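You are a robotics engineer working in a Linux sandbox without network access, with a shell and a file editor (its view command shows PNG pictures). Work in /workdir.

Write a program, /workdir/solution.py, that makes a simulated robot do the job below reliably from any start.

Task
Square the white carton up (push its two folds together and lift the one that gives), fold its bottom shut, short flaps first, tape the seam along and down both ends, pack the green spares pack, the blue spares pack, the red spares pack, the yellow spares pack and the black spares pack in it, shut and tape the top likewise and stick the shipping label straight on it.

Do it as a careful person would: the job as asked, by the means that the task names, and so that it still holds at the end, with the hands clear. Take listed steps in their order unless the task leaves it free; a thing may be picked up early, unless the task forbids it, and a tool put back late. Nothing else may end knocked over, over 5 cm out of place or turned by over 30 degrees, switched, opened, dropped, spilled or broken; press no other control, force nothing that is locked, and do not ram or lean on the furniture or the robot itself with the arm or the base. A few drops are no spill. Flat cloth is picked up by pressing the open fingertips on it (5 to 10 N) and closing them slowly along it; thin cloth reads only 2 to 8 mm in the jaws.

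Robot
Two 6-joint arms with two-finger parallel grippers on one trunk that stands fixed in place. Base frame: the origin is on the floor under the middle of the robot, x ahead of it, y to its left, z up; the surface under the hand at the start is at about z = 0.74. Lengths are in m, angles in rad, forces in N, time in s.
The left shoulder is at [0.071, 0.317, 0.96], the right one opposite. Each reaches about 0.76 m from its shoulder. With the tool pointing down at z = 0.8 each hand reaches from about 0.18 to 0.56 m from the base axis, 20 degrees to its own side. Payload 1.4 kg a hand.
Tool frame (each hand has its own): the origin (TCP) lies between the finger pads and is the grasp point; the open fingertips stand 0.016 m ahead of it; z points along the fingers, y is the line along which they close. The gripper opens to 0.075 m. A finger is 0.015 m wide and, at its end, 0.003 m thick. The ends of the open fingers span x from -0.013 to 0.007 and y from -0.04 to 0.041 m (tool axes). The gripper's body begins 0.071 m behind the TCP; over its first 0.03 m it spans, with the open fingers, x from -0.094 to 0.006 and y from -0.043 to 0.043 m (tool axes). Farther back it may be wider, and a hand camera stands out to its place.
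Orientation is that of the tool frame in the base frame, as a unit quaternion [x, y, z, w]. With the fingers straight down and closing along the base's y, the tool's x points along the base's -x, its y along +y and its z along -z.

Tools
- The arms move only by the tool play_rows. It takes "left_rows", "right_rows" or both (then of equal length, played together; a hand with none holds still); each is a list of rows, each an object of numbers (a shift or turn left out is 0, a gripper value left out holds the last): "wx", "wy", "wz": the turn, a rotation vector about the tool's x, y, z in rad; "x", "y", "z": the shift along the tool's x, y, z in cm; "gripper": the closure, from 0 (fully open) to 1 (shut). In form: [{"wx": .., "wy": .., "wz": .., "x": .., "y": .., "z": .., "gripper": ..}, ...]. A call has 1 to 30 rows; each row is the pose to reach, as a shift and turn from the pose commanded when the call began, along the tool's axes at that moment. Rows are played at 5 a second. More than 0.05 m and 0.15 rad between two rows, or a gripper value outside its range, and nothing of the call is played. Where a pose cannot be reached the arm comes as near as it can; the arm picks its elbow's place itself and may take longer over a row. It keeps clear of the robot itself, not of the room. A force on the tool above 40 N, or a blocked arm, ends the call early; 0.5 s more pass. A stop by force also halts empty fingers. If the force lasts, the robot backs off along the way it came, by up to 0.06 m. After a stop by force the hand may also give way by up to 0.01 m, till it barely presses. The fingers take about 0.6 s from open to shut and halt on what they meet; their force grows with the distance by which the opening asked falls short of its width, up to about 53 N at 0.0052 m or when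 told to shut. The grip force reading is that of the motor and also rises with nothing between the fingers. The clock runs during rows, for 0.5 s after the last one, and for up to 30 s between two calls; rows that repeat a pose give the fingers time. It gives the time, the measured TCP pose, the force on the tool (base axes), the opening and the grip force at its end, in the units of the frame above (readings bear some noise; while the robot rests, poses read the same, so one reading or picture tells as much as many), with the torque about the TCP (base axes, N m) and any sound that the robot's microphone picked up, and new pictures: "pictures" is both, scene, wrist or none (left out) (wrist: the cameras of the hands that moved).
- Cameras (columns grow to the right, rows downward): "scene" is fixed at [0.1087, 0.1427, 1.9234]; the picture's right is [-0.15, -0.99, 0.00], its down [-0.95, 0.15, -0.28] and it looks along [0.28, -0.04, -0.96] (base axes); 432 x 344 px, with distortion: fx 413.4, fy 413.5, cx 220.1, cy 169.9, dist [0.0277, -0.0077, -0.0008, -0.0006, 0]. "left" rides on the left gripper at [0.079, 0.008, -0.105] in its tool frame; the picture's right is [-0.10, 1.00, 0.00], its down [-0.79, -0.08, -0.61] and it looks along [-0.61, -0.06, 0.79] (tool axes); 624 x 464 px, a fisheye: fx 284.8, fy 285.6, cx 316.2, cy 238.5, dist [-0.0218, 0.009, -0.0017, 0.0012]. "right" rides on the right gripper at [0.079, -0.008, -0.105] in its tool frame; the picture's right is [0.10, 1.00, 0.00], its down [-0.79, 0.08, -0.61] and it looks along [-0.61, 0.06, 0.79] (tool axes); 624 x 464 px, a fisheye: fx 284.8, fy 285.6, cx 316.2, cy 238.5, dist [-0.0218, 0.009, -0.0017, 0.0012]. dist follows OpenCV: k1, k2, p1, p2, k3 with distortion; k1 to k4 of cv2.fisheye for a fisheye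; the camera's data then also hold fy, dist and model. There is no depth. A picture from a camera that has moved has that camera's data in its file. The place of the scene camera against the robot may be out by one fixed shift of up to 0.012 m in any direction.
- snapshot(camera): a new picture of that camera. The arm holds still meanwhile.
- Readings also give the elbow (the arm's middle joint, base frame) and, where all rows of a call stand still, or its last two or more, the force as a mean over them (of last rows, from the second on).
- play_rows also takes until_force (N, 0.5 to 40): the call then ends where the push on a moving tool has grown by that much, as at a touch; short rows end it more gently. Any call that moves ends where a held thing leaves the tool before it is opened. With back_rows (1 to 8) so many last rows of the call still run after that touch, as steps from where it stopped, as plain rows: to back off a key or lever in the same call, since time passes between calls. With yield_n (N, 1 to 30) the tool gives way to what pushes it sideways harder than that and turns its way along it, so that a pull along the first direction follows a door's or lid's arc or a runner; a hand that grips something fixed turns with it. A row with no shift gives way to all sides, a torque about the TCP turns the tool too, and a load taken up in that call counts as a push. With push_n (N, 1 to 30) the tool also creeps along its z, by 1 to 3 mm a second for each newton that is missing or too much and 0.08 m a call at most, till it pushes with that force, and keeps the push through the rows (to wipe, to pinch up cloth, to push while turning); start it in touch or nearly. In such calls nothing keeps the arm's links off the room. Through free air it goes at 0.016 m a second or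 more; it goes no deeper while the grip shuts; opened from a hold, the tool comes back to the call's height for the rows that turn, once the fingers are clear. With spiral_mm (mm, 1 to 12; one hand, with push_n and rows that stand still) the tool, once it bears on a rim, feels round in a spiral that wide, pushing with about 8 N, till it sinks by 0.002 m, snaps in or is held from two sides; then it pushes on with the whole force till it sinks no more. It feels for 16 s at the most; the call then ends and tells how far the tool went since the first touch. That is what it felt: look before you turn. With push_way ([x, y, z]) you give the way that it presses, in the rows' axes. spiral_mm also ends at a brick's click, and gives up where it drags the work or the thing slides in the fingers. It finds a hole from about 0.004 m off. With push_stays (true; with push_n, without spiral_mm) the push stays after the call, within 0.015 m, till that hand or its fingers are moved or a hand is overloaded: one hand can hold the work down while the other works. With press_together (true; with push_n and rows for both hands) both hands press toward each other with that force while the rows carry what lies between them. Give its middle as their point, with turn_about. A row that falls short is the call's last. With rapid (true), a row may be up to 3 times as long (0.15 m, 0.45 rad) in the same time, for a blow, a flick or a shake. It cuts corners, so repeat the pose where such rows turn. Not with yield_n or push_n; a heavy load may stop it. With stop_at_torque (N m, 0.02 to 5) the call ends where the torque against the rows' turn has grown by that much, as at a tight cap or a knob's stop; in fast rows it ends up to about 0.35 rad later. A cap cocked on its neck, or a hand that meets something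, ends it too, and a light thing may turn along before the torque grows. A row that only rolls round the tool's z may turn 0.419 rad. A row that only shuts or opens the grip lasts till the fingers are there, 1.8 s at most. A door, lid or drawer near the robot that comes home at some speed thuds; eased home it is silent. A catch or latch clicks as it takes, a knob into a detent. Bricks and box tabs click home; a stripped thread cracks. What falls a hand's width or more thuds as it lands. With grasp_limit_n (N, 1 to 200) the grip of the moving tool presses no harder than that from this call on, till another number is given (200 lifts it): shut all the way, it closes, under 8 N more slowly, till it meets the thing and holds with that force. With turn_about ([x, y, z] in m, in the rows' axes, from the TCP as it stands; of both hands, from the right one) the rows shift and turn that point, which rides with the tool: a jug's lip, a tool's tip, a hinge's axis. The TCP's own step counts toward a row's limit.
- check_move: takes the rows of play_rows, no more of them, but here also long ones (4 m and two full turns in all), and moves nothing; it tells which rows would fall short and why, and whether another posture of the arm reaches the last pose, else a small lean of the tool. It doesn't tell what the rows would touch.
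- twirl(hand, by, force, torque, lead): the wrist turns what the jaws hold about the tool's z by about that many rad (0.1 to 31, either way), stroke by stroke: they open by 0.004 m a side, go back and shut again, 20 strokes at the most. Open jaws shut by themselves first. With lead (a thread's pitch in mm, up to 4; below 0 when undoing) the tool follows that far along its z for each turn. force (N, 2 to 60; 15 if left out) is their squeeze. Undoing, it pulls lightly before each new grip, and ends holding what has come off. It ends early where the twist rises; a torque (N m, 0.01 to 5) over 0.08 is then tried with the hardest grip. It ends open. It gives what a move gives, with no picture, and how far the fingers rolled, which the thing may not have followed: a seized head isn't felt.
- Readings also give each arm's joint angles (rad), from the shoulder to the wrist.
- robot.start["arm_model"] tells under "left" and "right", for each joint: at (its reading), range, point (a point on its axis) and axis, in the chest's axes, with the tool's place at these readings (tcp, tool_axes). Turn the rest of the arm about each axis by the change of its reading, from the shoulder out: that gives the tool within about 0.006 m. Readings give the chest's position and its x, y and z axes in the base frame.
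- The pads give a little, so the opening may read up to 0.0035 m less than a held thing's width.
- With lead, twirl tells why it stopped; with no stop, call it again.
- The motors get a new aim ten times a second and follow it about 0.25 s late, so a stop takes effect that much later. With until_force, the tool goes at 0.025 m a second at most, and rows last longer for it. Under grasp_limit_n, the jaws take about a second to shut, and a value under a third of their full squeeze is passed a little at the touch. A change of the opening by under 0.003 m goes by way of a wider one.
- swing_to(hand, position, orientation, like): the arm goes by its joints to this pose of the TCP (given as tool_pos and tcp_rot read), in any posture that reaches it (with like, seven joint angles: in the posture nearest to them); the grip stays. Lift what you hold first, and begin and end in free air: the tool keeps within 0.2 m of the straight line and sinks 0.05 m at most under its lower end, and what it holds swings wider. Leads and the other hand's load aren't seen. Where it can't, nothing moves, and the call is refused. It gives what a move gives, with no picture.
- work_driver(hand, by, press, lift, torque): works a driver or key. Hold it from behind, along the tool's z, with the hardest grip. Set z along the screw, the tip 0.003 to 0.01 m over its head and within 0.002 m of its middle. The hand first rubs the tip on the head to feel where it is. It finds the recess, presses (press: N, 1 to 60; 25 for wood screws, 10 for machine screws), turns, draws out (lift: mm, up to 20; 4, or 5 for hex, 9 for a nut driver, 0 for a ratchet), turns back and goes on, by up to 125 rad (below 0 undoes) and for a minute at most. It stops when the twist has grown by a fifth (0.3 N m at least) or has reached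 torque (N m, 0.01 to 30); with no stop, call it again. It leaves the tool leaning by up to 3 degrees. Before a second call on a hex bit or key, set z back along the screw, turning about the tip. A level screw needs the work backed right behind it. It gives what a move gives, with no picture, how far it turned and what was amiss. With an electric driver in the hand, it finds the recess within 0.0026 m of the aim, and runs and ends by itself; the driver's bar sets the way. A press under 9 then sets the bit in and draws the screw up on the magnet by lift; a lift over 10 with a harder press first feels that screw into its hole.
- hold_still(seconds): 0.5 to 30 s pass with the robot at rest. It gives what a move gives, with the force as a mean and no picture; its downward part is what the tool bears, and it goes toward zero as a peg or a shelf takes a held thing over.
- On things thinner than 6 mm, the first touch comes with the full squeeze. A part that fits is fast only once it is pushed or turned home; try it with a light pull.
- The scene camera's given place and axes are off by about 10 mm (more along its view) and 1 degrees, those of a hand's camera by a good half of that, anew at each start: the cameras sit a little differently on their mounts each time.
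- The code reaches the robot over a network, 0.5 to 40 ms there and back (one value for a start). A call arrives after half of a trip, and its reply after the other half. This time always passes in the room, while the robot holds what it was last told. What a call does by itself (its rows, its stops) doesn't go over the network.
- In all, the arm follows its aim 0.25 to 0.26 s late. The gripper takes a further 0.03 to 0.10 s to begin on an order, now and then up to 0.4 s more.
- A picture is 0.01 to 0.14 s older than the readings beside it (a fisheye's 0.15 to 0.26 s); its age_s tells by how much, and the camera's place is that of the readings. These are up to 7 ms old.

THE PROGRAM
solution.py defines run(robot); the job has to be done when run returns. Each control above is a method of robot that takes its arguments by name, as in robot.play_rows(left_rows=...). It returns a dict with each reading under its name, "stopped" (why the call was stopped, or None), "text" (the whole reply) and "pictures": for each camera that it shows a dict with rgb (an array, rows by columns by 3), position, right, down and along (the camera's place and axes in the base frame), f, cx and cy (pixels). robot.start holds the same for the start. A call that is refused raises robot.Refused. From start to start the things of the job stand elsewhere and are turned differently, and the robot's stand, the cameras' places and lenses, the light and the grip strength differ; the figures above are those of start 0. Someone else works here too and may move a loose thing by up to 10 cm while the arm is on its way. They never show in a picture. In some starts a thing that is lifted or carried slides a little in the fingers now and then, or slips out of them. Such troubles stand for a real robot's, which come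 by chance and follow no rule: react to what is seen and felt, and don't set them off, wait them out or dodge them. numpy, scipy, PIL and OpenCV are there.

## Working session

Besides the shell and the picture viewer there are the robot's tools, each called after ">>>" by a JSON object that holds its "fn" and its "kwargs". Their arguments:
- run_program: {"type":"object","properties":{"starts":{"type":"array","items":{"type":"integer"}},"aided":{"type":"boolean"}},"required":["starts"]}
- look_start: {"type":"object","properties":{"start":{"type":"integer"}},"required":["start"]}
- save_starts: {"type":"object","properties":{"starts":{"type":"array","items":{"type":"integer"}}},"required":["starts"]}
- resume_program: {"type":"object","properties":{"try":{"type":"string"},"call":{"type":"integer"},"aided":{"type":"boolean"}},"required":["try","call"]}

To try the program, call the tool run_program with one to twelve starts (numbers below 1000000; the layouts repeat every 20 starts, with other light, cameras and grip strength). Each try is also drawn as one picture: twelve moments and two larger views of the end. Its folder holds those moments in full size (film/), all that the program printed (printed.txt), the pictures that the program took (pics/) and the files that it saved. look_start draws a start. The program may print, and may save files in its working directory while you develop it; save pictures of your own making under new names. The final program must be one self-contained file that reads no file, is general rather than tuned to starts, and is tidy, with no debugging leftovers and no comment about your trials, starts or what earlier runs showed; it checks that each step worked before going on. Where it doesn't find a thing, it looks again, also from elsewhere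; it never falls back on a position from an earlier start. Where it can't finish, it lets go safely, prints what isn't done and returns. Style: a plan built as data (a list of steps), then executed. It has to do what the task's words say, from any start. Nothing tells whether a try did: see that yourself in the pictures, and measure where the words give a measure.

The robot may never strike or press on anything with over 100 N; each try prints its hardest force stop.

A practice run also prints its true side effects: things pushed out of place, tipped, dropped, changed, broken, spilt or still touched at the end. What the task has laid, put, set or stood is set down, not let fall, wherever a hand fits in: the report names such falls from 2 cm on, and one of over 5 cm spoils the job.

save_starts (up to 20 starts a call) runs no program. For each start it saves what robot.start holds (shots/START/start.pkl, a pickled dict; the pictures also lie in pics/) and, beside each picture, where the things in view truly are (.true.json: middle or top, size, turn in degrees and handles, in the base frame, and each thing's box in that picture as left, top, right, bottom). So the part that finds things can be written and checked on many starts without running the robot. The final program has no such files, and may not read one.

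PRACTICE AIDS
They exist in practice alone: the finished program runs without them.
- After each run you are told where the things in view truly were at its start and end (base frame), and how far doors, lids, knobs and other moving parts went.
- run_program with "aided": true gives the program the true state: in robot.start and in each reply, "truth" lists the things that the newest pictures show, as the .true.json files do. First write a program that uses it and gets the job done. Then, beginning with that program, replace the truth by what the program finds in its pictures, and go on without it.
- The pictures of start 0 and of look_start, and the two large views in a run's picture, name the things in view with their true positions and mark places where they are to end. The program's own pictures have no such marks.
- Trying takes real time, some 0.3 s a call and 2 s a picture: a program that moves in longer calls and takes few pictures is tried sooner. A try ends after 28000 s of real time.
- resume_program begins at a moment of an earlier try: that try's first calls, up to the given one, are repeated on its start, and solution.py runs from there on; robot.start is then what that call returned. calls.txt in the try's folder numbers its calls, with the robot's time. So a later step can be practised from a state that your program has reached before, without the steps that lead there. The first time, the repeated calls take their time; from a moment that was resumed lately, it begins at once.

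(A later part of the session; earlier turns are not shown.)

```bash
cd /workdir; cat src/c_cam.py src/d_see.py src/e_world.py
```

```text
from a_base import *


class Camera:
    """A fisheye picture with its lens and its place in the base frame."""

    def __init__(self, picture, p, R):
        self.rgb, self.p, self.R = np.ascontiguousarray(picture["rgb"]), p, R
        self.f = np.array([picture["f"], picture.get("fy", picture["f"])])
        self.c = np.array([picture["cx"], picture["cy"]])
        self.k = np.r_[1, picture.get("dist", [])][::-1]

    def pixels(self, points):
        v = (np.asarray(points, float) - self.p) @ self.R
        r = np.hypot(v[..., 0], v[..., 1]) + 1e-12
        angle = np.arctan2(r, v[..., 2])
        return v[..., :2] * (angle * np.polyval(self.k, np.minimum(angle, 1.5) ** 2) / r)[..., None] * self.f + self.c

    def rays(self, pixels):
        """Unit rays through pixels, in the camera's axes."""
        n = (pixels - self.c) / self.f
        angle = r = np.linalg.norm(n, axis=1) + 1e-12
        for _ in range(6):
            angle = r / np.polyval(self.k, np.minimum(angle, 1.5) ** 2)
        return np.c_[n * (np.sin(angle) / r)[:, None], np.cos(angle)]

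    def sample(self, points, image):
        uv = self.pixels(points).astype(np.float32)
        return cv2.remap(image, uv[..., 0], uv[..., 1], cv2.INTER_LINEAR)
from c_cam import *
from e_world import *

CELL = 0.003
GREENNESS, WARMTH = np.float32([-0.6, 1, -0.4]), np.float32([1, 0, -1])
CARD_TINT = np.float32([0.37, 0.25, 0.33])
HUES = {"red": (0, 24), "tape": (32, 16), "yellow": (49, 16), "green": (135, 40), "blue": (212, 30)}


def near(value, width):
    return np.clip(2 - 2 * np.abs(value) / width, 0, 1)


def ramp(value, zero, one):
    return np.clip((value - zero) / (one - zero), 0, 1)


def log_colours(rgb, blur):
    return np.log(cv2.GaussianBlur(rgb.astype(np.float32), (0, 0), blur) + 2)


def table_colour(camera):
    """The colour that the bare table has in this camera: the commonest pale green at table height."""
    seen = camera.sample(grid(np.arange(0.2, 0.7, 0.005), np.arange(-0.45, 0.6, 0.005), TABLE), log_colours(camera.rgb, 1.5)).reshape(-1, 3)
    seen = seen[(seen[:, 1] > np.log(60)) & (np.abs(seen @ WARMTH + 0.07) < 0.25)]
    counts, bins = np.histogram(seen @ GREENNESS, np.arange(0.08, 0.22, 0.005))
    like = np.abs(seen @ GREENNESS - bins[np.argmax(np.convolve(counts, np.ones(5), "same"))]) < 0.02
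    return np.median(seen[like], 0)


class View(Camera):
    """A hand's picture with maps (0 to 255) of what looks like bare table, white card and so on, and of what is not hidden."""

    def __init__(self, arm, picture, table):
        super().__init__(picture, *arm.camera(arm.q))
        self.arm, self.q = arm, arm.q
        self.log = log_colours(self.rgb, 0.7) - table
        tint = cv2.GaussianBlur(self.log, (0, 0), 0.8)
        green, warm, light = tint @ GREENNESS, tint @ WARMTH, tint[..., 1]
        hue, depth, value = cv2.split(cv2.cvtColor(np.exp(self.log - CARD_TINT), cv2.COLOR_RGB2HSV))
        maps = {look: near(wrap(hue - middle, 360), width) * ramp(depth, 0.27, 0.42) * ramp(value, 0.1, 0.18) for look, (middle, width) in HUES.items()}
        maps["table"] = ramp(green, -0.06, -0.02) * ramp(green, 0.105, 0.06) * near(warm, 0.2) * near(light + 0.2, 0.9)
        maps["wall"] = ramp(green, -0.02, -0.055) * ramp(green, -0.2, -0.16) * near(warm, 0.5) * ramp(light, -0.85, -0.6)
        maps["card"] = near(green + 0.115, 0.085) * near(warm - 0.03, 0.25) * ramp(light, -0.5, -0.3)
        maps["black"] = ramp(value, 0.5, 0.35) * ramp(depth, 0.5, 0.35) * (1 - maps["table"])
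        maps["pale"] = ramp(value, 0.5, 0.7) * ramp(depth, 0.4, 0.25) * (1 - maps["table"])
        self.maps = {look: np.uint8(255 * share) for look, share in maps.items()}
        self.maps.update({"not " + look: 255 - self.maps[look] for look in ("table", "card", "red")})
        self.clear = cv2.erode(np.uint8(self.rgb.max(2) > 7), np.ones((3, 3)))

    def cover(self, *bodies):
        """A mask of the pixels that convex bodies, given by their corners, cover."""
        mask = np.zeros_like(self.clear)
        for corners in bodies:
            points = np.linspace(corners[:, None], corners, 9).reshape(-1, 3)
            sight = (points - self.p) @ self.R
            points = points[sight[:, 2] > 0.1 * np.linalg.norm(sight, axis=1)]
            if len(points) > 2:
                cv2.fillConvexPoly(mask, cv2.convexHull(self.pixels(points).astype(np.int32)), 1)
        return mask

    def hide(self, *bodies):
        self.clear &= ~self.cover(*bodies)

    def hide_balls(self, balls):
        for ball, distance in zip(balls, np.linalg.norm(balls[:, :3] - self.p, axis=1)):
            if (ball[:3] - self.p) @ self.R[:, 2] > 0.1 * distance:
                cv2.circle(self.clear, self.pixels(ball[:3]).astype(int).tolist(), int(self.f[0] * (ball[3] + 0.012) / distance), 0, -1)

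    def shows(self, look, points):
        """How much each point of a grid looks like this (0 to 1), or nan where it is hidden."""
        return np.where(self.sample(points, self.clear), self.sample(points, self.maps[look]) / 255, np.nan)

    def silhouette(self, corners):
        """The pairs of corners that bound a convex body in this picture."""
        d = corners - self.p
        d /= np.linalg.norm(d, axis=1)[:, None]
        d = d @ axes(d.sum(0), self.R[:, 0] + self.R[:, 1] * 0.01)
        hull = cv2.convexHull((1000 * d[:, :2] / np.maximum(d[:, 2:], 0.02)).astype(np.float32), returnPoints=False)[:, 0]
        return np.c_[hull, np.roll(hull, -1)]

    def edges(self, frame, outline, reach):
        """Where the picture shows an outline: the edges' ends (in the frame's axes) and the rays to them (camera axes)."""
        corners, inside, outside = outline
        ends = corners[self.silhouette(frame(corners))]
        counts = np.round(np.linalg.norm(ends[:, 1] - ends[:, 0], axis=1) / 0.008).astype(int)
        share = np.concatenate([(np.arange(n) + 1) / (n + 1) for n in counts])[:, None]
        ends = np.repeat(ends, counts, axis=0)
        a, b = frame(ends[:, 0]), frame(ends[:, 1])
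        uv = self.pixels(a + share * (b - a))
        along = self.pixels(a + (share + 1e-3) * (b - a)) - uv
        normal = along[:, ::-1] * [1, -1] / np.linalg.norm(along, axis=1)[:, None]
        steps = np.arange(-reach, reach + 1.0)

        def across(image, offset):
            at = (uv[:, None] + normal[:, None] * (steps + offset)[:, None]).astype(np.float32)
            return cv2.remap(image, at[..., 0], at[..., 1], cv2.INTER_LINEAR).astype(float)

        inner, outer = (np.array([sum(across(self.maps[look], side * k) for k in (2.5, 3.5, 5)) / 765 for look in (inside, outside)]) for side in (-1, 1))
        contrast = (inner[0] - outer[0] + outer[1] - inner[1]) / 2
        slope = np.linalg.norm(across(self.log, 0.7) - across(self.log, -0.7), axis=2)
        worth = (np.minimum(inner[0], outer[1]) > 0.45) * (contrast - 0.25) * np.sqrt(slope) * (1 - 0.3 * (steps / reach) ** 2) * across(self.clear, 0)
        row, best = np.arange(len(uv)), np.argmax(worth[:, 1:-1], 1) + 1
        low, top, high = (slope[row, best + k] for k in (-1, 0, 1))
        found = (worth[row, best] > 0) & (top > 0.03)
        shift = steps[best] + np.clip(0.5 * (high - low) / np.maximum(2 * top - low - high, 1e-6), -1, 1)
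        return ends[found], self.rays(uv + normal * shift[:, None])[found]


def search(views, pattern, low, high, yaws):
    """How well (0 to 1) the views show a pattern at the best place in an area, and that place."""
    pad = int(max(np.linalg.norm(points, axis=1).max() for *_, points in pattern) / CELL) + 2
    xs, ys = (a + CELL * np.arange(-pad, (b - a) / CELL + pad) for a, b in zip(low, high))
    layers = {}
    for height in {height for _, height, _ in pattern}:
        cells, looks = grid(xs, ys, TABLE + height), {look for look, level, _ in pattern if level == height}
        sums, weight = dict.fromkeys(looks, 0.003), 0.01
        for view in views:
            sight, uv = cells - view.p, view.pixels(cells).astype(np.float32)
            worth = cv2.remap(view.clear, uv, None, cv2.INTER_NEAREST) * np.minimum(0.285 * sight[..., 2] / np.sum(sight ** 2, -1), 1) ** 2
            sums = {look: sums[look] + worth / 255 * cv2.remap(view.maps[look], uv, None, cv2.INTER_LINEAR) for look in looks}
            weight = weight + worth
        layers.update({(look, height): np.float32(sums[look] / weight) for look in looks})
    best = -1, None
    for yaw in yaws:
        match = 1
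        for look, height, points in pattern:
            kernel = np.zeros((2 * pad + 1,) * 2, np.float32)
            np.add.at(kernel, tuple(np.round(points @ rz(yaw).T / CELL + pad).astype(int).T[:2]), 1 / len(points))
            match = match * np.maximum(cv2.matchTemplate(layers[look, height], kernel, cv2.TM_CCORR), 0) ** (1 / len(pattern))
        i, j = np.unravel_index(np.argmax(match), match.shape)
        if match[i, j] > best[0]:
            best = match[i, j], standing(xs[i + pad], ys[j + pad], yaw)
    return best


def fit(views, things, reaches, extra=np.zeros(0), place_cameras=lambda extra: []):
    """Shift and turn things on the table, and with them any unknowns of the cameras, till their outlines match the views.

    place_cameras applies those unknowns and gives how unlikely they are. The result is, for each thing, how many points
    of its outline match.
    """
    start = np.array([[*thing.frame.p[:2], thing.frame.yaw] for thing in things])
    levels = np.array([thing.frame.p[2] for thing in things])
    values = np.r_[start.ravel(), extra]
    for reach in reaches:
        found = [(i, k, *view.edges(thing.frame, outline, reach)) for i, view in enumerate(views) for k, thing in enumerate(things) for outline in thing.outlines]
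        of_view, of_thing = (np.concatenate([np.full(len(item[3]), item[n]) for item in found]) for n in (0, 1))
        ends, rays = (np.concatenate([item[n] for item in found]) for n in (2, 3))

        def misses(values):
            x, y, yaw = values[:start.size].reshape(-1, 3)[of_thing].T[..., None]
            c, s = np.cos(yaw), np.sin(yaw)
            sight = np.stack([x + c * ends[..., 0] - s * ends[..., 1], y + s * ends[..., 0] + c * ends[..., 1], levels[of_thing, None] + ends[..., 2]], -1)
            sight -= np.array([view.p for view in views])[of_view, None]
            normal = np.cross(sight[:, 0], sight[:, 1])
            return 290 * np.einsum("ni,nij,nj->n", normal, np.array([view.R for view in views])[of_view], rays) / np.linalg.norm(normal, axis=1)

        def residuals(values, weights):
            doubts = place_cameras(values[start.size:])
            return np.r_[weights * misses(values), doubts, ((values[:start.size].reshape(-1, 3) - start) / [0.03, 0.03, 0.3]).ravel()]

        for _ in range(4):
            weights = 0.5 / np.hypot(reach / 6, misses(values))
            r = residuals(values, weights)
            J = np.array([residuals(values + step, weights) - r for step in 1e-6 * np.eye(len(values))]).T / 1e-6
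            values = values - np.linalg.solve(J.T @ J, J.T @ r)
            place_cameras(values[start.size:])
        for thing, place, level in zip(things, values[:start.size].reshape(-1, 3), levels):
            thing.frame = standing(*place, level)
    return np.bincount(of_thing, np.abs(misses(values)) < 2, len(things))
from b_body import *

HALF_WIDTH, HALF_LENGTH, HALF_DEPTH, FLAP, SKIN = 0.087, 0.122, 0.0505, 0.085, 0.002
HALF_TUBE = HALF_DEPTH + FLAP
SHORT_HINGE = -0.0035
LEFT_FOLD, RIGHT_FOLD = 0.1178, -0.286
PACKS = {"green": (0.09, 0.052, 0.04), "blue": (0.085, 0.05, 0.032), "red": (0.075, 0.045, 0.026),
         "yellow": (0.062, 0.04, 0.03), "black": (0.06, 0.036, 0.024)}
LABEL = (0.114, 0.076, 0.0)
FEEDER_TOP = 0.075
ROLL, ROLLER = np.array([0.13, 0.027, 0.029]), np.array([0.232, -0.03, 0.029])
TABLE_SIZE = np.array([0.7, 1.2])


def block(size, middle=(0, 0, 0)):
    """The eight corners of a box."""
    return (np.indices((2, 2, 2)).reshape(3, -1).T - 0.5) * size + middle


def resting(size, x=0.0, y=0.0):
    return block(size, (x, y, size[2] / 2))


def corners_of(box, margin=0.0):
    return Frame(box[:, 3], box[:, :3])(block(2 * (box[:, 4] + margin)))


def drum(middle, radius, heights, count=20):
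    return np.array([middle + rz(a) @ [radius, 0, z] for a in np.arange(count) * 2 * np.pi / count for z in heights])


def grid(xs, ys, z=0.0):
    return np.stack(np.broadcast_arrays(np.asarray(xs)[:, None], ys, z), -1)


def patch(half_x, half_y, x=0.0, y=0.0, rim=1.0):
    """Points that fill a rectangle, or a band this wide along the inside of its rim."""
    points = grid(*(np.linspace(-half, half, 1 + int(half / 0.001)) for half in (half_x, half_y))).reshape(-1, 3)
    return points[(np.abs(points[:, :2]) > [half_x - rim, half_y - rim]).any(1)] + [x, y, 0]


def ring(inner, outer, middle):
    points = patch(outer, outer)
    return points[np.abs(2 * np.linalg.norm(points, axis=1) - inner - outer) <= outer - inner] + middle * [1, 1, 0]


class Thing:
    """Something that stands on the table.

    solids are the corners of the boxes that it fills; outlines are (corners, look inside, look outside) of convex parts
    whose edges show in pictures; pattern is (look, height, points) for what shows from above, at one of its yaws (degrees).
    A thing that gets carried has a width in the jaws, and a weight that acts at its middle.
    """

    def __init__(self, solids, outlines=(), pattern=(), yaws=(), width=0.0, weight=0.0, frame=None):
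        self.solids, self.outlines, self.pattern, self.yaws = solids, outlines, pattern, yaws
        self.width, self.weight, self.frame = width, weight, frame

    @property
    def centre(self):
        return np.vstack(self.solids).mean(0)

    def boxes(self):
        return [self.frame.box(np.ptp(part, axis=0), (part.max(0) + part.min(0)) / 2) for part in self.solids]

    def balls(self):
        """Balls, in its own axes, that outline it."""
        balls = []
        for part in self.solids:
            radius = np.clip(np.ptp(part, axis=0).min() / 2, 0.002, 0.016)
            steps = [np.linspace(a + radius, b - radius, 1 + int((b - a) / 0.033)) for a, b in zip(part.min(0), part.max(0))]
            balls += [[*middle, radius] for middle in product(*steps)]
        return np.array(balls)

    def moved(self, frame):
        return Thing(self.solids, self.outlines, frame=frame)


def make_pack(colour):
    length, width, height = PACKS[colour]
    shape = resting(PACKS[colour])
    return Thing([shape], [(shape, "not table", "table")],
                 [(colour, height, patch(length / 2, width / 2, rim=0.005)), ("pale", height, patch(length / 2 - 0.008, width / 2 - 0.008)),
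                  ("table", height / 2, patch(length / 2 + 0.025, width / 2 + 0.025, rim=0.012))], range(0, 180, 8), width, 0.7)


def make_gun():
    """The tape gun lying on its side, x along the handle from the handle's middle."""
    handle = block((0.124, 0.023, 0.032), (0, 0, ROLL[2]))
    roll = [block(size, ROLL) for size in ((0.106, 0.06, 0.056), (0.06, 0.106, 0.056))]
    return Thing([handle, *roll, block((0.07, 0.036, 0.056), ROLLER + [-0.021, 0.004, 0])],
                 [(handle, "red", "not red"), (drum(ROLL, 0.053, (-0.024, 0.024)), "tape", "table")],
                 [("red", 0.045, patch(0.055, 0.008)), ("tape", 0.054, ring(0.039, 0.05, ROLL)), ("red", 0.055, ring(0, 0.033, ROLL))],
                 range(0, 360, 8), 0.023, 3.8)


def make_feeder():
    """The label feeder, x along the offered label from that label's middle and away from its free end."""
    label = block(LABEL, (0, 0, FEEDER_TOP))
    return Thing([resting((0.118, 0.12, FEEDER_TOP), 0.027), label], [(label, "card", "not card")],
                 [("pale", FEEDER_TOP, patch(0.055, 0.036, rim=0.006)), ("black", FEEDER_TOP, patch(0.008, 0.05, 0.07)),
                  ("black", FEEDER_TOP, np.r_[patch(0.04, 0.006, 0.02, 0.048), patch(0.04, 0.006, 0.02, -0.048)]),
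                  ("pale", FEEDER_TOP, patch(0.008, 0.034, -0.046))], range(-72, 73, 6))


def make_sheet():
    """The instruction sheet that leans back on its stand, from the middle of its foot."""
    steps = [resting((0.2 - 0.025 * k, 0.43, 0.045 * (k + 1)), 0.1 + 0.0125 * k) for k in range(6)]
    face = np.array([[0.15 * k, y, 0.003 + 0.255 * k] for y in (-0.21, 0.21) for k in (0, 1)])
    return Thing(steps, [(face, "card", "table")],
                 [("card", 0, patch(0.008, 0.2, 0.012)), ("table", 0, patch(0.008, 0.2, -0.012))]
                 + [("table", 0, patch(0.01, 0.02, 0, y)) for y in (-0.24, 0.24)], range(-21, 22, 3))


def make_table():
    """The table from its near right corner, with the wall that may stand at its right end."""
    return Thing([block((2.0, 0.2, 2.0), (0.3, -0.1, 0))], [],
                 [("table", 0, patch(0.012, 0.4, 0.014, 0.4)), ("not table", 0, patch(0.012, 0.4, -0.014, 0.4)),
                  ("table", 0, patch(0.25, 0.012, 0.25, 0.014)), ("not table", 0, patch(0.25, 0.012, 0.25, -0.014))], range(-4, 5, 2))


UNSEEN = Thing([resting((1.0, 2.0, 0.08), 0.6), resting((0.5, 2.0, 0.3), 0.8), block((2.0, 0.2, 2.0), (0.5, -0.57, 0))], frame=standing(0, 0, 0))
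FLAP_WAYS = {"far": X, "near": -X, "left": Y, "right": -Y}
FLAT_SECTION = [(LEFT_FOLD, 0), (LEFT_FOLD, 0.0078), (-0.05, 0.0137), (RIGHT_FOLD, 0.0137), (RIGHT_FOLD, 0.006), (-0.12, 0)]
SECTION = [(a * (HALF_WIDTH + notch), b * (HALF_LENGTH - notch)) for a, b, notch in product((1, -1), (1, -1), (SKIN, -SKIN))]


class Carton(Thing):
    """The carton; its frame lies on the table under its body's middle, y along its long side.

    Its stance is flat, tube (lying, both ends open), on flaps (bottom up), on side (bottom shut) or upright; slant is
    the angle between its walls; flaps holds the angles, in degrees, of the flaps that are uppermost.
    """

    def __init__(self, frame, stance="flat", slant=90, shut=0):
        self.frame, self.stance, self.slant = frame, stance, 2 if stance == "flat" else slant
        self.flaps = dict.fromkeys(FLAP_WAYS, shut) if stance in ("on flaps", "upright") else {}
        self.hollow = False

    def but(self, **changes):
        other = deepcopy(self)
        vars(other).update(changes)
        return other

    @property
    def solids(self):
        if self.stance == "flat":
            return [np.array([[x, y, z] for x in (-HALF_TUBE, HALF_TUBE) for y, z in FLAT_SECTION])]
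        if self.stance in ("tube", "on side"):
            ends = -HALF_TUBE, HALF_TUBE if self.stance == "tube" else HALF_DEPTH + SKIN
            wall = rx(rad(90 - self.slant))[:, 2]
            return [np.array([[x, y, 0] + wall * (z + HALF_WIDTH + SKIN) for x in ends for z, y in SECTION])]
        return [np.array([self.skew[:, 0] * x + [0, y, z] for x, y in SECTION for z in (0, self.top.p[2] - TABLE + SKIN)])]

    @property
    def skew(self):
        """How the end walls of the standing carton are turned out of square."""
        return rz(rad(self.slant - 90))

    @property
    def outlines(self):
        looks = ("card", "not card") if self.stance == "flat" else ("wall", "table")
        return [(np.vstack(self.solids + [self.frame.local(flap) for flap in self.raised()]), *looks)]

    @property
    def middle(self):
        return self.frame.then(UP * {"on flaps": HALF_TUBE + 0.0005, "upright": HALF_DEPTH + SKIN}.get(self.stance, HALF_WIDTH + SKIN))

    @property
    def top(self):
        """A frame between the hinges of the upper long flaps."""
        return self.middle.then(UP * HALF_DEPTH)

    def flap_boxes(self):
        boxes = []
        for name, angle in self.flaps.items():
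            way = FLAP_WAYS[name]
            out, half = (HALF_WIDTH, HALF_LENGTH) if way[0] else (HALF_LENGTH, HALF_WIDTH)
            place, facing = (self.skew @ way * out, way) if way[0] else (way * out + UP * SHORT_HINGE, self.skew @ way)
            hinge = self.top.then(place, axes(UP, facing) @ ry(-rad(angle)))
            boxes.append(hinge.box((2 * SKIN, 2 * half - 0.01, FLAP), UP * FLAP / 2))
        return boxes

    def raised(self):
        """The corners of the flaps that stand straight up."""
        return [corners_of(box) for box, angle in zip(self.flap_boxes(), self.flaps.values()) if angle == 0]

    def boxes(self):
        if not self.hollow:
            return super().boxes() + self.flap_boxes()
        height = self.top.p[2] - TABLE + FLAP
        return [self.frame.box(np.where(way, 0.02, [0.2, 0.27, height]), way * [HALF_WIDTH + 0.008, HALF_LENGTH + 0.008, 0] + UP * height / 2)
                for way in FLAP_WAYS.values()]


FLAT_MIDDLE = (LEFT_FOLD + RIGHT_FOLD) / 2
FLAT_PATTERN = [("card", 0.01, patch(0.133, 0.2, rim=0.04)), ("not card", 0.0, patch(0.16, 0.227, rim=0.022))]
```

```bash
cd /workdir; cat src/f_plan.py src/g_eyes.py src/h_poses.py
```

```text
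from b_rig import *
from e_world import *
from scipy.sparse.csgraph import dijkstra

LEVER = np.array([0.45, 0.45, 0.35, 0.25, 0.2, 0.12])
ROOMY, TIGHT = 0.025, -0.008
FINGERS, PALM_END = slice(12, 32), 44


class Planner:
    """Finds poses and ways that are within reach and clear of the robot and of the things on the table."""

    def __init__(self, rig, things):
        self.rig, self.things = rig, things
        self.dice = np.random.default_rng(0)

    def outline(self, arm, q, width=None, burden=None):
        tool = np.r_[hand_balls(arm.width if width is None else width), arm.burden if burden is None else burden]
        return arm_balls(arm.hand, q + arm.errors[:6], tool) + [*arm.errors[6:9], 0]

    def posed(self, arm, goal=None, **shape):
        return self.outline(arm, arm.motors(goal or arm.goal)[0], **shape)

    def gauge(self, arm, touch=(), things=None, partner=None, **shape):
        """A function that gives the arm's least gap at given motor angles; fingers and load may touch the named things."""
        things = self.things if things is None else things
        hard = np.array(TRUNK + [box for name, thing in things.items() if name not in touch for box in thing.boxes()])
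        soft = np.array([box for name in touch if name in things for box in things[name].boxes()])
        if partner is None:
            partner = self.posed(self.rig.other(arm))

        def gap(q):
            balls = self.outline(arm, q, **shape)
            body = np.delete(balls[:PALM_END], FINGERS, 0)[2:]
            above = balls[:, 2] - balls[:, 3] - TABLE
            least = min(box_gaps(balls[2:], hard).min(), above.min() + (ROOMY if touch else 0), above[FINGERS.stop:PALM_END].min(),
                        ball_gaps(balls[FINGERS.start:], balls[:7]).min() + 0.01)
            if len(soft):
                least = min(least, box_gaps(body, soft).min())
            return min(least, ball_gaps(balls, partner).min()) if len(partner) else least
        return gap

    def rate(self, arm, goals, gap, beat=-1.0):
        """The least room, in metres, that these goals leave to joint limits and obstacles."""
        least, angles = ROOMY, []
        for goal in goals:
            q, margin = arm.motors(goal)
            least = min(least, 0.15 * margin)
            if least <= beat:
                return least
            angles.append(q)
        for q in angles:
            least = min(least, gap(q))
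            if least <= beat:
                break
        return least

    def best(self, arm, options, goals_for, beat=-1.0, **scene):
        """The room left by the option whose goals leave the most, and that option; earlier ones are preferred."""
        gap, choice = self.gauge(arm, **scene), None
        for option in options:
            room = self.rate(arm, goals_for(*option), gap, beat + 0.001)
            if room > beat + 0.001:
                beat, choice = room, option
                if room >= ROOMY - 0.001:
                    break
        return beat, choice

    def choose(self, arm, what, options, goals_for, **scene):
        room, choice = self.best(arm, options, goals_for, TIGHT, **scene)
        if choice is None:
            raise Trouble(f"the {arm.hand} hand has no room to {what}")
        return choice

    def route(self, arm, goal, **scene):
        """Goals that take the arm by its joints to a goal, round whatever is in the way."""
        gap = self.gauge(arm, width=max(arm.width, opening(goal.grip)) if goal.grip is not None else None, **scene)
        ends = np.array([arm.motors(arm.goal)[0], arm.motors(goal)[0]])
        slack = np.array([gap(q) for q in ends])

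        def free(q):
            return gap(q) > min(ROOMY, *(slack + 0.1 * np.linalg.norm((ends - q) * LEVER, axis=1))) - 0.004

        def passable(a, b):
            steps = np.linspace(a, b, 3 + int(np.linalg.norm((b - a) * LEVER) / 0.02))[1:-1]
            return all(map(free, steps[self.dice.permutation(len(steps))]))

        nodes, verdicts = list(ends), {}
        for count in (0, 40, 80, 160):
            for _ in range(count):
                end = (arm.goal, goal)[self.dice.integers(2)]
                q = arm.motors(end.but(UP * self.dice.uniform(0, 0.2) - end.R[:, 2] * self.dice.uniform(0, 0.08) + self.dice.normal(0, 0.03, 3)))[0]
                q = q + self.dice.integers(2) * (self.dice.random(6) * (ends[self.dice.integers(2)] - q) + self.dice.normal(0, count / 300, 6))
                q = np.clip(q, Q_LOW + 0.08, Q_HIGH - 0.08)
                if free(q) and np.allclose(arm.motors(Goal(*arm.pose(q)))[0], q):
                    nodes.append(q)
            cost = np.linalg.norm((np.array(nodes)[:, None] - nodes) * LEVER, axis=2) + 0.02
            while True:
                for (i, j), verdict in verdicts.items():
                    cost[i, j] = cost[j, i] = cost[i, j] * verdict
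                before = dijkstra(cost, indices=1, return_predecessors=True)[1]
                if before[0] < 0:
                    break
                path = [0]
                while path[-1] != 1:
                    leg = tuple(sorted((path[-1], before[path[-1]])))
                    if leg not in verdicts:
                        verdicts[leg] = passable(nodes[leg[0]], nodes[leg[1]])
                    if not verdicts[leg]:
                        break
                    path.append(before[path[-1]])
                else:
                    return [Goal(*arm.pose(nodes[k])) for k in path[1:-1]] + [goal]
        raise Trouble(f"the {arm.hand} hand finds no clear way to {goal.spot.round(3)}")

    def go(self, goals, rest=0, speed=0.22, **scene):
        """Take the arms to their goals through free air: together if that is clear, else one after the other."""
        pace = dict(speed=speed, spin=0.72, by_joints=True, rest=rest)
        if len(goals) == 2:
            ways = {arm: self.route(arm, goal, partner=(), **scene) for arm, goal in goals.items()}
            legs = max(map(len, ways.values()))
            tracks = []
            for arm, way in ways.items():
                angles = [arm.motors(goal)[0] for goal in [arm.goal] + way + way[-1:] * (legs - len(way))]
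                tracks.append([self.outline(arm, q) for a, b in zip(angles, angles[1:]) for q in np.linspace(a, b, 16)])
            gaps = [ball_gaps(*pair).min() for pair in zip(*tracks)]
            if min(gaps) > min(ROOMY, gaps[0], gaps[-1]) - 0.002:
                return self.rig.move(ways, **pace)
            if ball_gaps(tracks[0][-1], tracks[1][0]).min() < ball_gaps(tracks[0][0], tracks[1][-1]).min():
                goals = dict(reversed(goals.items()))
        for arm, goal in goals.items():
            self.rig.move({arm: self.route(arm, goal, **scene)}, **pace)

    def viewpoint(self, arm, target, distance, slope, swing, roll=0):
        """The goal that has the hand's camera look at a target, which shows a little above the fingers."""
        x, y = (target - arm_base(arm.hand))[:2]
        sight = rz(np.arctan2(y, x) - arm.side * rad(swing)) @ ry(rad(slope)) @ axes(X, -Y) @ rz(arm.side * rad(roll))
        return Goal(target - sight[:, 2] * distance, sight @ rx(-0.25) @ arm.eye[1].T, arm.eye[0])

    def varied_views(self, arm, target, count):
        """Clear viewpoints that differ as much as may be in the joints, in an order that is short to travel."""
        gap = self.gauge(arm)
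        goals = [self.viewpoint(arm, target, *option) for option in product((0.34, 0.42), (42, 55, 70), (-30, 0, 30, 60), (-80, -40, 0, 40, 80))]
        goals = [goal for goal in goals if self.rate(arm, [goal], gap, 0.02) > 0.02]
        angles = np.array([arm.motors(goal)[0] for goal in [arm.goal] + goals]) * [1, 1, 1, 1, 1.3, 0.8]
        apart = np.linalg.norm(angles[:, None] - angles, axis=2)
        chosen, tour = [0], [0]
        while len(chosen) <= count:
            chosen.append(np.argmax(apart[chosen].min(0)))
        while len(tour) < len(set(chosen)):
            tour.append(min(set(chosen) - set(tour), key=apart[tour[-1]].__getitem__))
        return [goals[k - 1] for k in tour[1:]]


def at_rest(arm):
    return Goal([0.27, 0.33 * arm.side, 0.99], rz(-arm.side * 0.8) @ DOWN)
from d_see import *
from f_plan import *

USUAL_ERRORS = np.r_[0.006, 0.01, 0.012, 0.06, 0.025, 0.04, [0.02] * 3, [0.006] * 3, [0.01] * 3]
TIP_CORNERS = np.array([[0.0058, side * 0.039, 0.0155] for side in (-1, 1)])
WIDE, CLOSE = (40, 28, 18, 10, 6, 4), (12, 7, 4)
MISFIT = 0.03


class Eyes:
    """Looks with the hands' cameras and keeps the places of the things up to date."""

    def __init__(self, planner):
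        self.planner, self.rig, self.things = planner, planner.rig, planner.things
        self.table_colours = {}

    def view(self, arm):
        """A new picture by this hand, once it has come to rest, with the robot masked out."""
        self.rig.settle()
        picture = self.rig.robot.snapshot(camera=arm.hand)["pictures"][arm.hand]
        if arm not in self.table_colours:
            self.table_colours[arm] = table_colour(Camera(picture, *arm.camera(arm.q)))
        view = View(arm, picture, self.table_colours[arm])
        own, other = (self.planner.outline(each, each.q) for each in (arm, self.rig.other(arm)))
        view.hide_balls(np.r_[own[:7], other])
        view.hide(corners_of(TRUNK[0]))
        for part in (*np.split(own[FINGERS], 2), own[FINGERS.stop:][:6]):
            view.hide((part[:, None, :3] + (part[:, None, 3:] + 0.003) * np.r_[np.eye(3), -np.eye(3)]).reshape(-1, 3))
        return view

    def look(self, arms, target, distance=0.32, slope=55, swing=0, spread=0.0):
        """Views of a point, or of one beside it for each hand, from about this far, this steeply and this much from the hand's own side."""
        changes = sorted(product((0, 1, 2, -1), (0, 1, -1, 2), (0, 1, -1, 2, -2), (0, 2, -2)), key=np.linalg.norm)
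        options = [(distance + 0.04 * d, slope + 10 * s, swing + 20 * w, 20 * r) for d, s, w, r in changes]
        goals, partner = {}, () if len(arms) == 2 else None
        for arm in arms:
            aim = lambda *option: [self.planner.viewpoint(arm, target + Y * arm.side * spread, *option)]
            goals[arm] = aim(*self.planner.choose(arm, "look", options, aim, partner=partner))[0]
            partner = self.planner.posed(arm, goals[arm])
        self.planner.go(goals)
        return [self.view(arm) for arm in arms]

    def fingertips(self, views):
        """The pixels of a hand's open fingertips: the ends of what stays dark in all of its views."""
        light = np.max([view.log[..., 1] for view in views], axis=0)
        tips = []
        for u, v in views[0].pixels(Frame(*views[0].arm.pose(views[0].q))(TIP_CORNERS)).astype(int) - 35:
            rows, columns = np.nonzero(cv2.resize(light[v:v + 70, u:u + 70], None, fx=4, fy=4, interpolation=cv2.INTER_CUBIC) < -0.45)
            if not len(rows):
                raise Trouble("a fingertip does not show in its hand's pictures")
            tips.append([u + (columns[rows < rows.min() + 6].mean() - 1.5) / 4, v + (rows.min() - 1.5) / 4])
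        return np.array(tips)

    def calibrate(self, views, things, reaches):
        """Find how each arm's readings and camera are off, from varied views of the same things."""
        own = {arm: [view for view in views if view.arm is arm] for arm in self.rig.arms}
        tips = {arm: self.fingertips(own[arm]) for arm in own}
        middles = {arm: arm_base(arm.hand) + [0.3, 0, -0.15] for arm in own}

        def place_cameras(errors):
            doubts = []
            for arm, arm_errors in zip(own, np.split(errors, 2)):
                arm.errors = arm_errors
                for view in own[arm]:
                    view.p, view.R = arm.camera(view.q)
                doubts += [arm.errors / USUAL_ERRORS, (view.pixels(Frame(*arm.pose(view.q))(TIP_CORNERS)) - tips[arm]).ravel() / 0.6,
                           (arm.pose(joints_for(arm.hand, middles[arm], DOWN)[0])[0] - middles[arm]) / 0.002]
            return np.concatenate(doubts)

        matches = fit(views, things, reaches, np.concatenate([arm.errors for arm in own]), place_cameras)
        for arm in own:
            arm.goal = Goal(*arm.pose(arm.aim))
        return matches

    def spot(self, thing, views, low, high, yaws=None):
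        """Place a thing where the views show it within an area; tells whether they do."""
        match, frame = search(views, thing.pattern, low, high, rad(thing.yaws if yaws is None else yaws))
        seen = thing.moved(frame)
        if match < 0.48 or thing.outlines and fit(views, [seen], CLOSE)[0] < 8:
            return False
        thing.frame = seen.frame
        return True

    def find(self, arm, name):
        """Look for a thing round its last place, from one side after another; gives the views that show it."""
        thing = self.things[name]
        for distance, slope, swing, within in ((0.28, 65, 0, 0.13), (0.38, 60, 40, 0.25), (0.4, 55, -30, 0.4)):
            views = self.look([arm], thing.frame(thing.centre), distance, slope, swing)
            if self.spot(thing, views, thing.frame.p[:2] - within, thing.frame.p[:2] + within):
                return views
        raise Trouble(f"the {name} is not to be seen")

    def confirm(self, arm, name):
        """See from where the hand is that a thing is still there, and exactly where."""
        thing = self.things[name]
        if not self.spot(thing, [self.view(arm)], thing.frame.p[:2] - 0.015, thing.frame.p[:2] + 0.015, np.degrees(thing.frame.yaw) + np.arange(-12, 13, 4)):
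            self.find(arm, name)
            raise Trouble(f"the {name} was not where it had been")

    def misfit(self, views, carton):
        """How much of the views contradicts a supposed carton: table seen in it, and card seen beside it."""
        filled = [corners_of(box, 0.012) for name, thing in {**self.things, "carton": carton}.items() if name != "table" for box in thing.boxes()]
        table_top = self.things["table"].frame(block([*(TABLE_SIZE - 0.08), 0], [*TABLE_SIZE / 2, 0]))
        wrong, area = 0, 1
        for view in views:
            inside = view.cover(carton.frame(carton.solids[0])) & view.clear
            if carton.raised():
                inside &= ~view.cover(np.vstack(carton.raised()))
            beside = view.cover(table_top) & view.cover(carton.frame(resting((0.5, 0.7, 0.3)))) & ~view.cover(*filled) & view.clear
            amiss = inside & (view.maps["table"] > 200) | beside & (view.maps["wall"] > 200)
            wrong += np.sum(cv2.erode(amiss, np.ones((5, 5))))
            area += np.sum(inside)
        return wrong / area

    def match_carton(self, views, carton, shift):
        """How many points of a carton's outline match the views once it is fitted to them from beside its place, and that fit."""
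        carton = carton.but(frame=carton.frame.then([*shift, 0]))
        matches = fit(views, [carton], WIDE)[0]
        return matches * (self.misfit(views, carton) < MISFIT), carton

    def find_carton(self, arms=None, others=()):
        """Look at the carton from one side after another, till it is found as supposed or as one of the others; gives the views."""
        supposed = self.things["carton"]
        for distance, slope, swing in ((0.42, 55, 20), (0.46, 60, 45), (0.46, 65, -10)):
            views = self.look(arms or self.rig.arms, supposed.frame(supposed.centre * [1, 1, 0]), distance, slope, swing, 0.05)
            for shift in sorted(product((0, -0.08, 0.08), repeat=2), key=np.linalg.norm):
                matches, carton = max((self.match_carton(views, carton, shift) for carton in (supposed, *others)),
                                      key=lambda match: match[0] * (1.3 if match[1].stance == supposed.stance else 1))
                if matches >= 20 * len(views):
                    self.things["carton"] = carton
                    return views
        raise Trouble(f"the carton is not to be seen as it should be ({supposed.stance})")

    def confirm_carton(self, *arms):
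        """See from where the hands are that the carton is still there."""
        if self.misfit([self.view(arm) for arm in arms], self.things["carton"]) > MISFIT:
            raise Trouble("the carton was not where it had been")
from f_plan import *

CARRY_GRASPS = [Frame([0.03, 0, ROLL[2]], ry(-rad(tilt)) @ DOWN) for tilt in (0, 15, 30)]
TAPING_GRASP = Frame([0.045, 0, ROLL[2]], rz(np.pi) @ DOWN)
GUN_IN_HAND = np.c_[TAPING_GRASP.local(make_gun().balls()[:, :3]), make_gun().balls()[:, 3]]
FAR_TILTS = (0, 15, 30, 45)
SPRING, CREASE_TIME = 0.61, 10
TURN_PITCH, SLIDE_PITCH = 113, 150
FLOOR = 0.009
BERTHS = {"green": (0.035, 0.035, 0, 12), "blue": (0.035, -0.06, 0, 12), "red": (-0.024, -0.053, 0, 0),
          "yellow": (-0.024, 0.023, 0, 0), "black": (-0.024, 0.008, PACKS["yellow"][2], 0)}
LABEL_SPOT, LABEL_PINCH = -0.046, -0.041

# The roller's way: along the seam, height over the top, the gun's lean, push along the seam, push down.
TAPE_START = [(-0.17, -0.06, 10, 0, 0)]
TAPE_STICK = [(-0.14, -0.06, 15, 0, 0), (-0.136, -0.06, 15, 4.5, 0)]
TAPE_UP = [(-0.136, -0.015, 15, 4, 0), (-0.136, 0.002, 15, 1.5, 0), (-0.128, 0.018, 15, 0, 0), (-0.112, 0.018, 15, 0, 0),
           (-0.112, 0.014, 15, 0, 7), (-0.06, 0.014, 15, 0, 7), (0, 0.014, 25, 0, 6), (0.03, 0.014, 32, 0, 6)]
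TAPE_ON = [(0.06, 0.014, 0, 1, 7), (0.09, 0.014, -52, 4, 6)]
TAPE_DOWN = [(0.112, 0.014, -52, 4, 6), (0.114, 0.022, -52, 0, 0), (0.146, 0.02, -52, 0, 0), (0.148, -0.014, -52, 0, 0),
             (0.136, -0.014, -52, -5.5, 0), (0.136, -0.02, -52, -5.5, 3), (0.136, -0.062, -52, -5.5, 3)]
TAPE_EASE = [(0.143, -0.062, -52, 0, 0)]
TAPE_CUT = [(0.16, -0.062, -30, 0, 0), (0.24, -0.04, -22, 0, 0)]


def aimed(frame, spot, R, point=TIP, push=(0, 0, 0), grip=None):
    return Goal(frame(spot), frame.R @ R, point, frame.R @ push, grip)


def inward(arm, pitch, lean, camera):
    """Tool axes: the fingers pitched forward from straight up, then leaned toward the other arm, the camera inside (1) or outside (-1)."""
    way, across = ry(rad(pitch))[:, 2], -Y * arm.side
    c, s = np.cos(rad(lean)), np.sin(rad(lean))
    return axes(way * c + across * s, camera * (across * c - way * s))


def outward(arm, spot, tilt, lean=0, roll=0):
    """Tool axes: the fingers down, tilted away from the shoulder, leaned sideways and rolled."""
    x, y, _ = spot - arm_base(arm.hand)
    return rz(np.arctan2(y, x)) @ ry(-rad(tilt)) @ rx(rad(lean)) @ DOWN @ rz(rad(roll))


def holding(frame, grasp, up=0.0, grip=None):
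    return Goal(frame(grasp.p) + UP * up, frame.R @ grasp.R, grip=grip)


def pack_grasps(colour, tilts=(0, 8, -8, 15, -15, 22, -22)):
    """Grasps by a pack's top, the more central and upright ones first."""
    length, _, height = PACKS[colour]
    ways = sorted(product((0, 0.2, -0.2, 0.36, -0.36), tilts, (0, np.pi)), key=lambda way: abs(way[0]) + abs(way[1]) / 60)
    return [Frame([share * length, 0, height - 0.003], rz(turn) @ ry(rad(tilt)) @ DOWN) for share, tilt, turn in ways]


def stowing(carton, colour, grasp):
    """From over the open flaps down to a pack's berth, where those by the far wall lean a little toward the robot."""
    x, y, z, lean = BERTHS[colour]
    low = FLOOR + z + PACKS[colour][1] / 2 * np.sin(rad(lean))
    return [holding(carton.frame.then([x, y, height], ry(-rad(angle)) @ rz(-np.pi / 2)), grasp)
            for height, angle in ((0.22, 14), (0.13, lean), (0.07, lean), (low, lean))]


def backing(frame, slant, out=0.0, up=0.0, slew=0, **more):
    """The lower edge of the left fingertips against the fold that stays on the table."""
    return aimed(frame, [0, 0.124 + out, up], rz(rad(slew)) @ rx(-rad(np.interp(slant, [40, 95], [35, 48]))) @ DOWN, TIP + Y * 0.003, **more)


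def lifted_fold(slant):
    return np.array([0, -0.12 - 0.17 * np.cos(rad(slant)), 0.004 + 0.17 * np.sin(rad(slant))])


def prying(frame, slant, out=0.0, up=0.0, slew=0, **more):
    """The back of a right finger against the fold that gives; upright at first, so that it bears on the upper layer."""
    tilt = np.interp(slant, [8, 65], [0, 20])
    return aimed(frame, lifted_fold(slant) + [0, -out, up], rz(-rad(slew)) @ rx(rad(tilt)) @ DOWN, [0, 0.0045, 0.009 - tilt / 5000], **more)


def bending(frame, slant, out=0.0, up=0.0, slew=0, **more):
    """The right fingers, a little apart, round the lifted fold."""
    return aimed(frame, lifted_fold(slant) + [0, -out, up], rz(-rad(slew)) @ rx(rad(min(45, 88 - slant / 2))) @ DOWN, [0, -0.002, 0.008], **more)


def clamping(arm, middle, pitch, out=0.0, force=0.0, grip=None):
    """Spread fingertips against the middle of an end wall, steeply enough for their pads to bear."""
    return aimed(middle, Y * arm.side * (HALF_LENGTH + 0.005 + out), inward(arm, pitch, 53, 1), push=-Y * arm.side * force, grip=grip)


def hoisting(arm, carton, up=0.0, **more):
    """The fingers either side of the hand's own short flap, which stands up."""
    return aimed(carton.top.then(Y * arm.side * HALF_LENGTH, carton.skew), UP * (0.064 + up), ry(rad(143)), (0, 0, 0), **more)


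def on_flap(name, angle, radius, off=0.0):
    """A point on the outside of an upper flap that is bent in by an angle, and that side's normal, in the axes of the top."""
    way, c, s = FLAP_WAYS[name], np.cos(rad(angle)), np.sin(rad(angle))
    normal = way * c + UP * s
    return way * [HALF_WIDTH, HALF_LENGTH, 0] + UP * SHORT_HINGE * abs(way[1]) + (UP * c - way * s) * radius + normal * off, normal


def folding(arm, top, angle, off=0.0, force=0.0, grip=None):
    """Shut fingertips on the hand's own short flap."""
    spot, normal = on_flap(arm.hand, angle, 0.06, 0.004 + off)
    R = inward(arm, np.interp(angle, [0, 70], [150, 175]), np.interp(angle, [0, 120], [52, 32]), -1)
    return aimed(top, spot, R, push=-normal * force, grip=grip)


def sinking(top, up=0.0, force=0.0, grip=None):
    """Open fingers on the edges of both short flaps, between the near flap and the sweep of the far one."""
    return aimed(top, [-0.04, 0, SHORT_HINGE - 0.018 + up], ry(rad(161)), push=-UP * force, grip=grip)


def pinching(arm, top, flap, style, angle, out=0.0, off=0.0, **more):
    """The left fingers round the end of a long flap."""
    along, lean, camera = style
    R = inward(arm, 180 - FLAP_WAYS[flap][0] * angle, lean, camera)
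    return aimed(top, on_flap(flap, angle, 0.064, off)[0] + Y * (along + out), R, (0, 0, 0), **more)


def creasing(arm, top, flap, angle, off=0.0, force=0.0, grip=None):
    """The shut right fingertips on a long flap."""
    return aimed(top, on_flap(flap, angle, 0.064, SKIN + off)[0] - Y * 0.07, inward(arm, 165, 18, -1), push=-UP * force, grip=grip)


def straddling(arm, top, up=0.0, force=0.0, out=0.0, grip=None):
    """The open left fingers on both long flaps, either side of the seam."""
    return aimed(top, [0, 0.085 + out, SKIN + up], inward(arm, np.interp(up, [0.02, 0.07], [180, 168]), 22, -1), push=-UP * force, grip=grip)


def dabbing(arm, spot, style, up=0.0, force=0.0, grip=None):
    """Shut fingertips on a level face."""
    return Goal(spot + UP * up, outward(arm, spot, *style), TIP, -UP * force, grip)


def taping(top, way, grasp=TAPING_GRASP):
    R = TAPING_GRASP.R.T @ grasp.R
    return [aimed(top, [0, y, z], axes(X, rx(rad(lean)) @ -UP) @ R, grasp.local(ROLLER), [0, along, -down]) for y, z, lean, along, down in way]


def label_place(top):
    return top.then([LABEL_SPOT, 0, SKIN], rz(np.pi / 2))


def label_holding(frame, style, along=0.0, up=0.0, grip=None):
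    """The right fingertips above and below the near end of a label that lies in this frame."""
    tilt, slew, camera = style
    return aimed(frame, [LABEL_PINCH + along, 0, up], ry(rad(tilt)) @ rz(rad(slew)) @ axes(X, -Y * camera), grip=grip)
```

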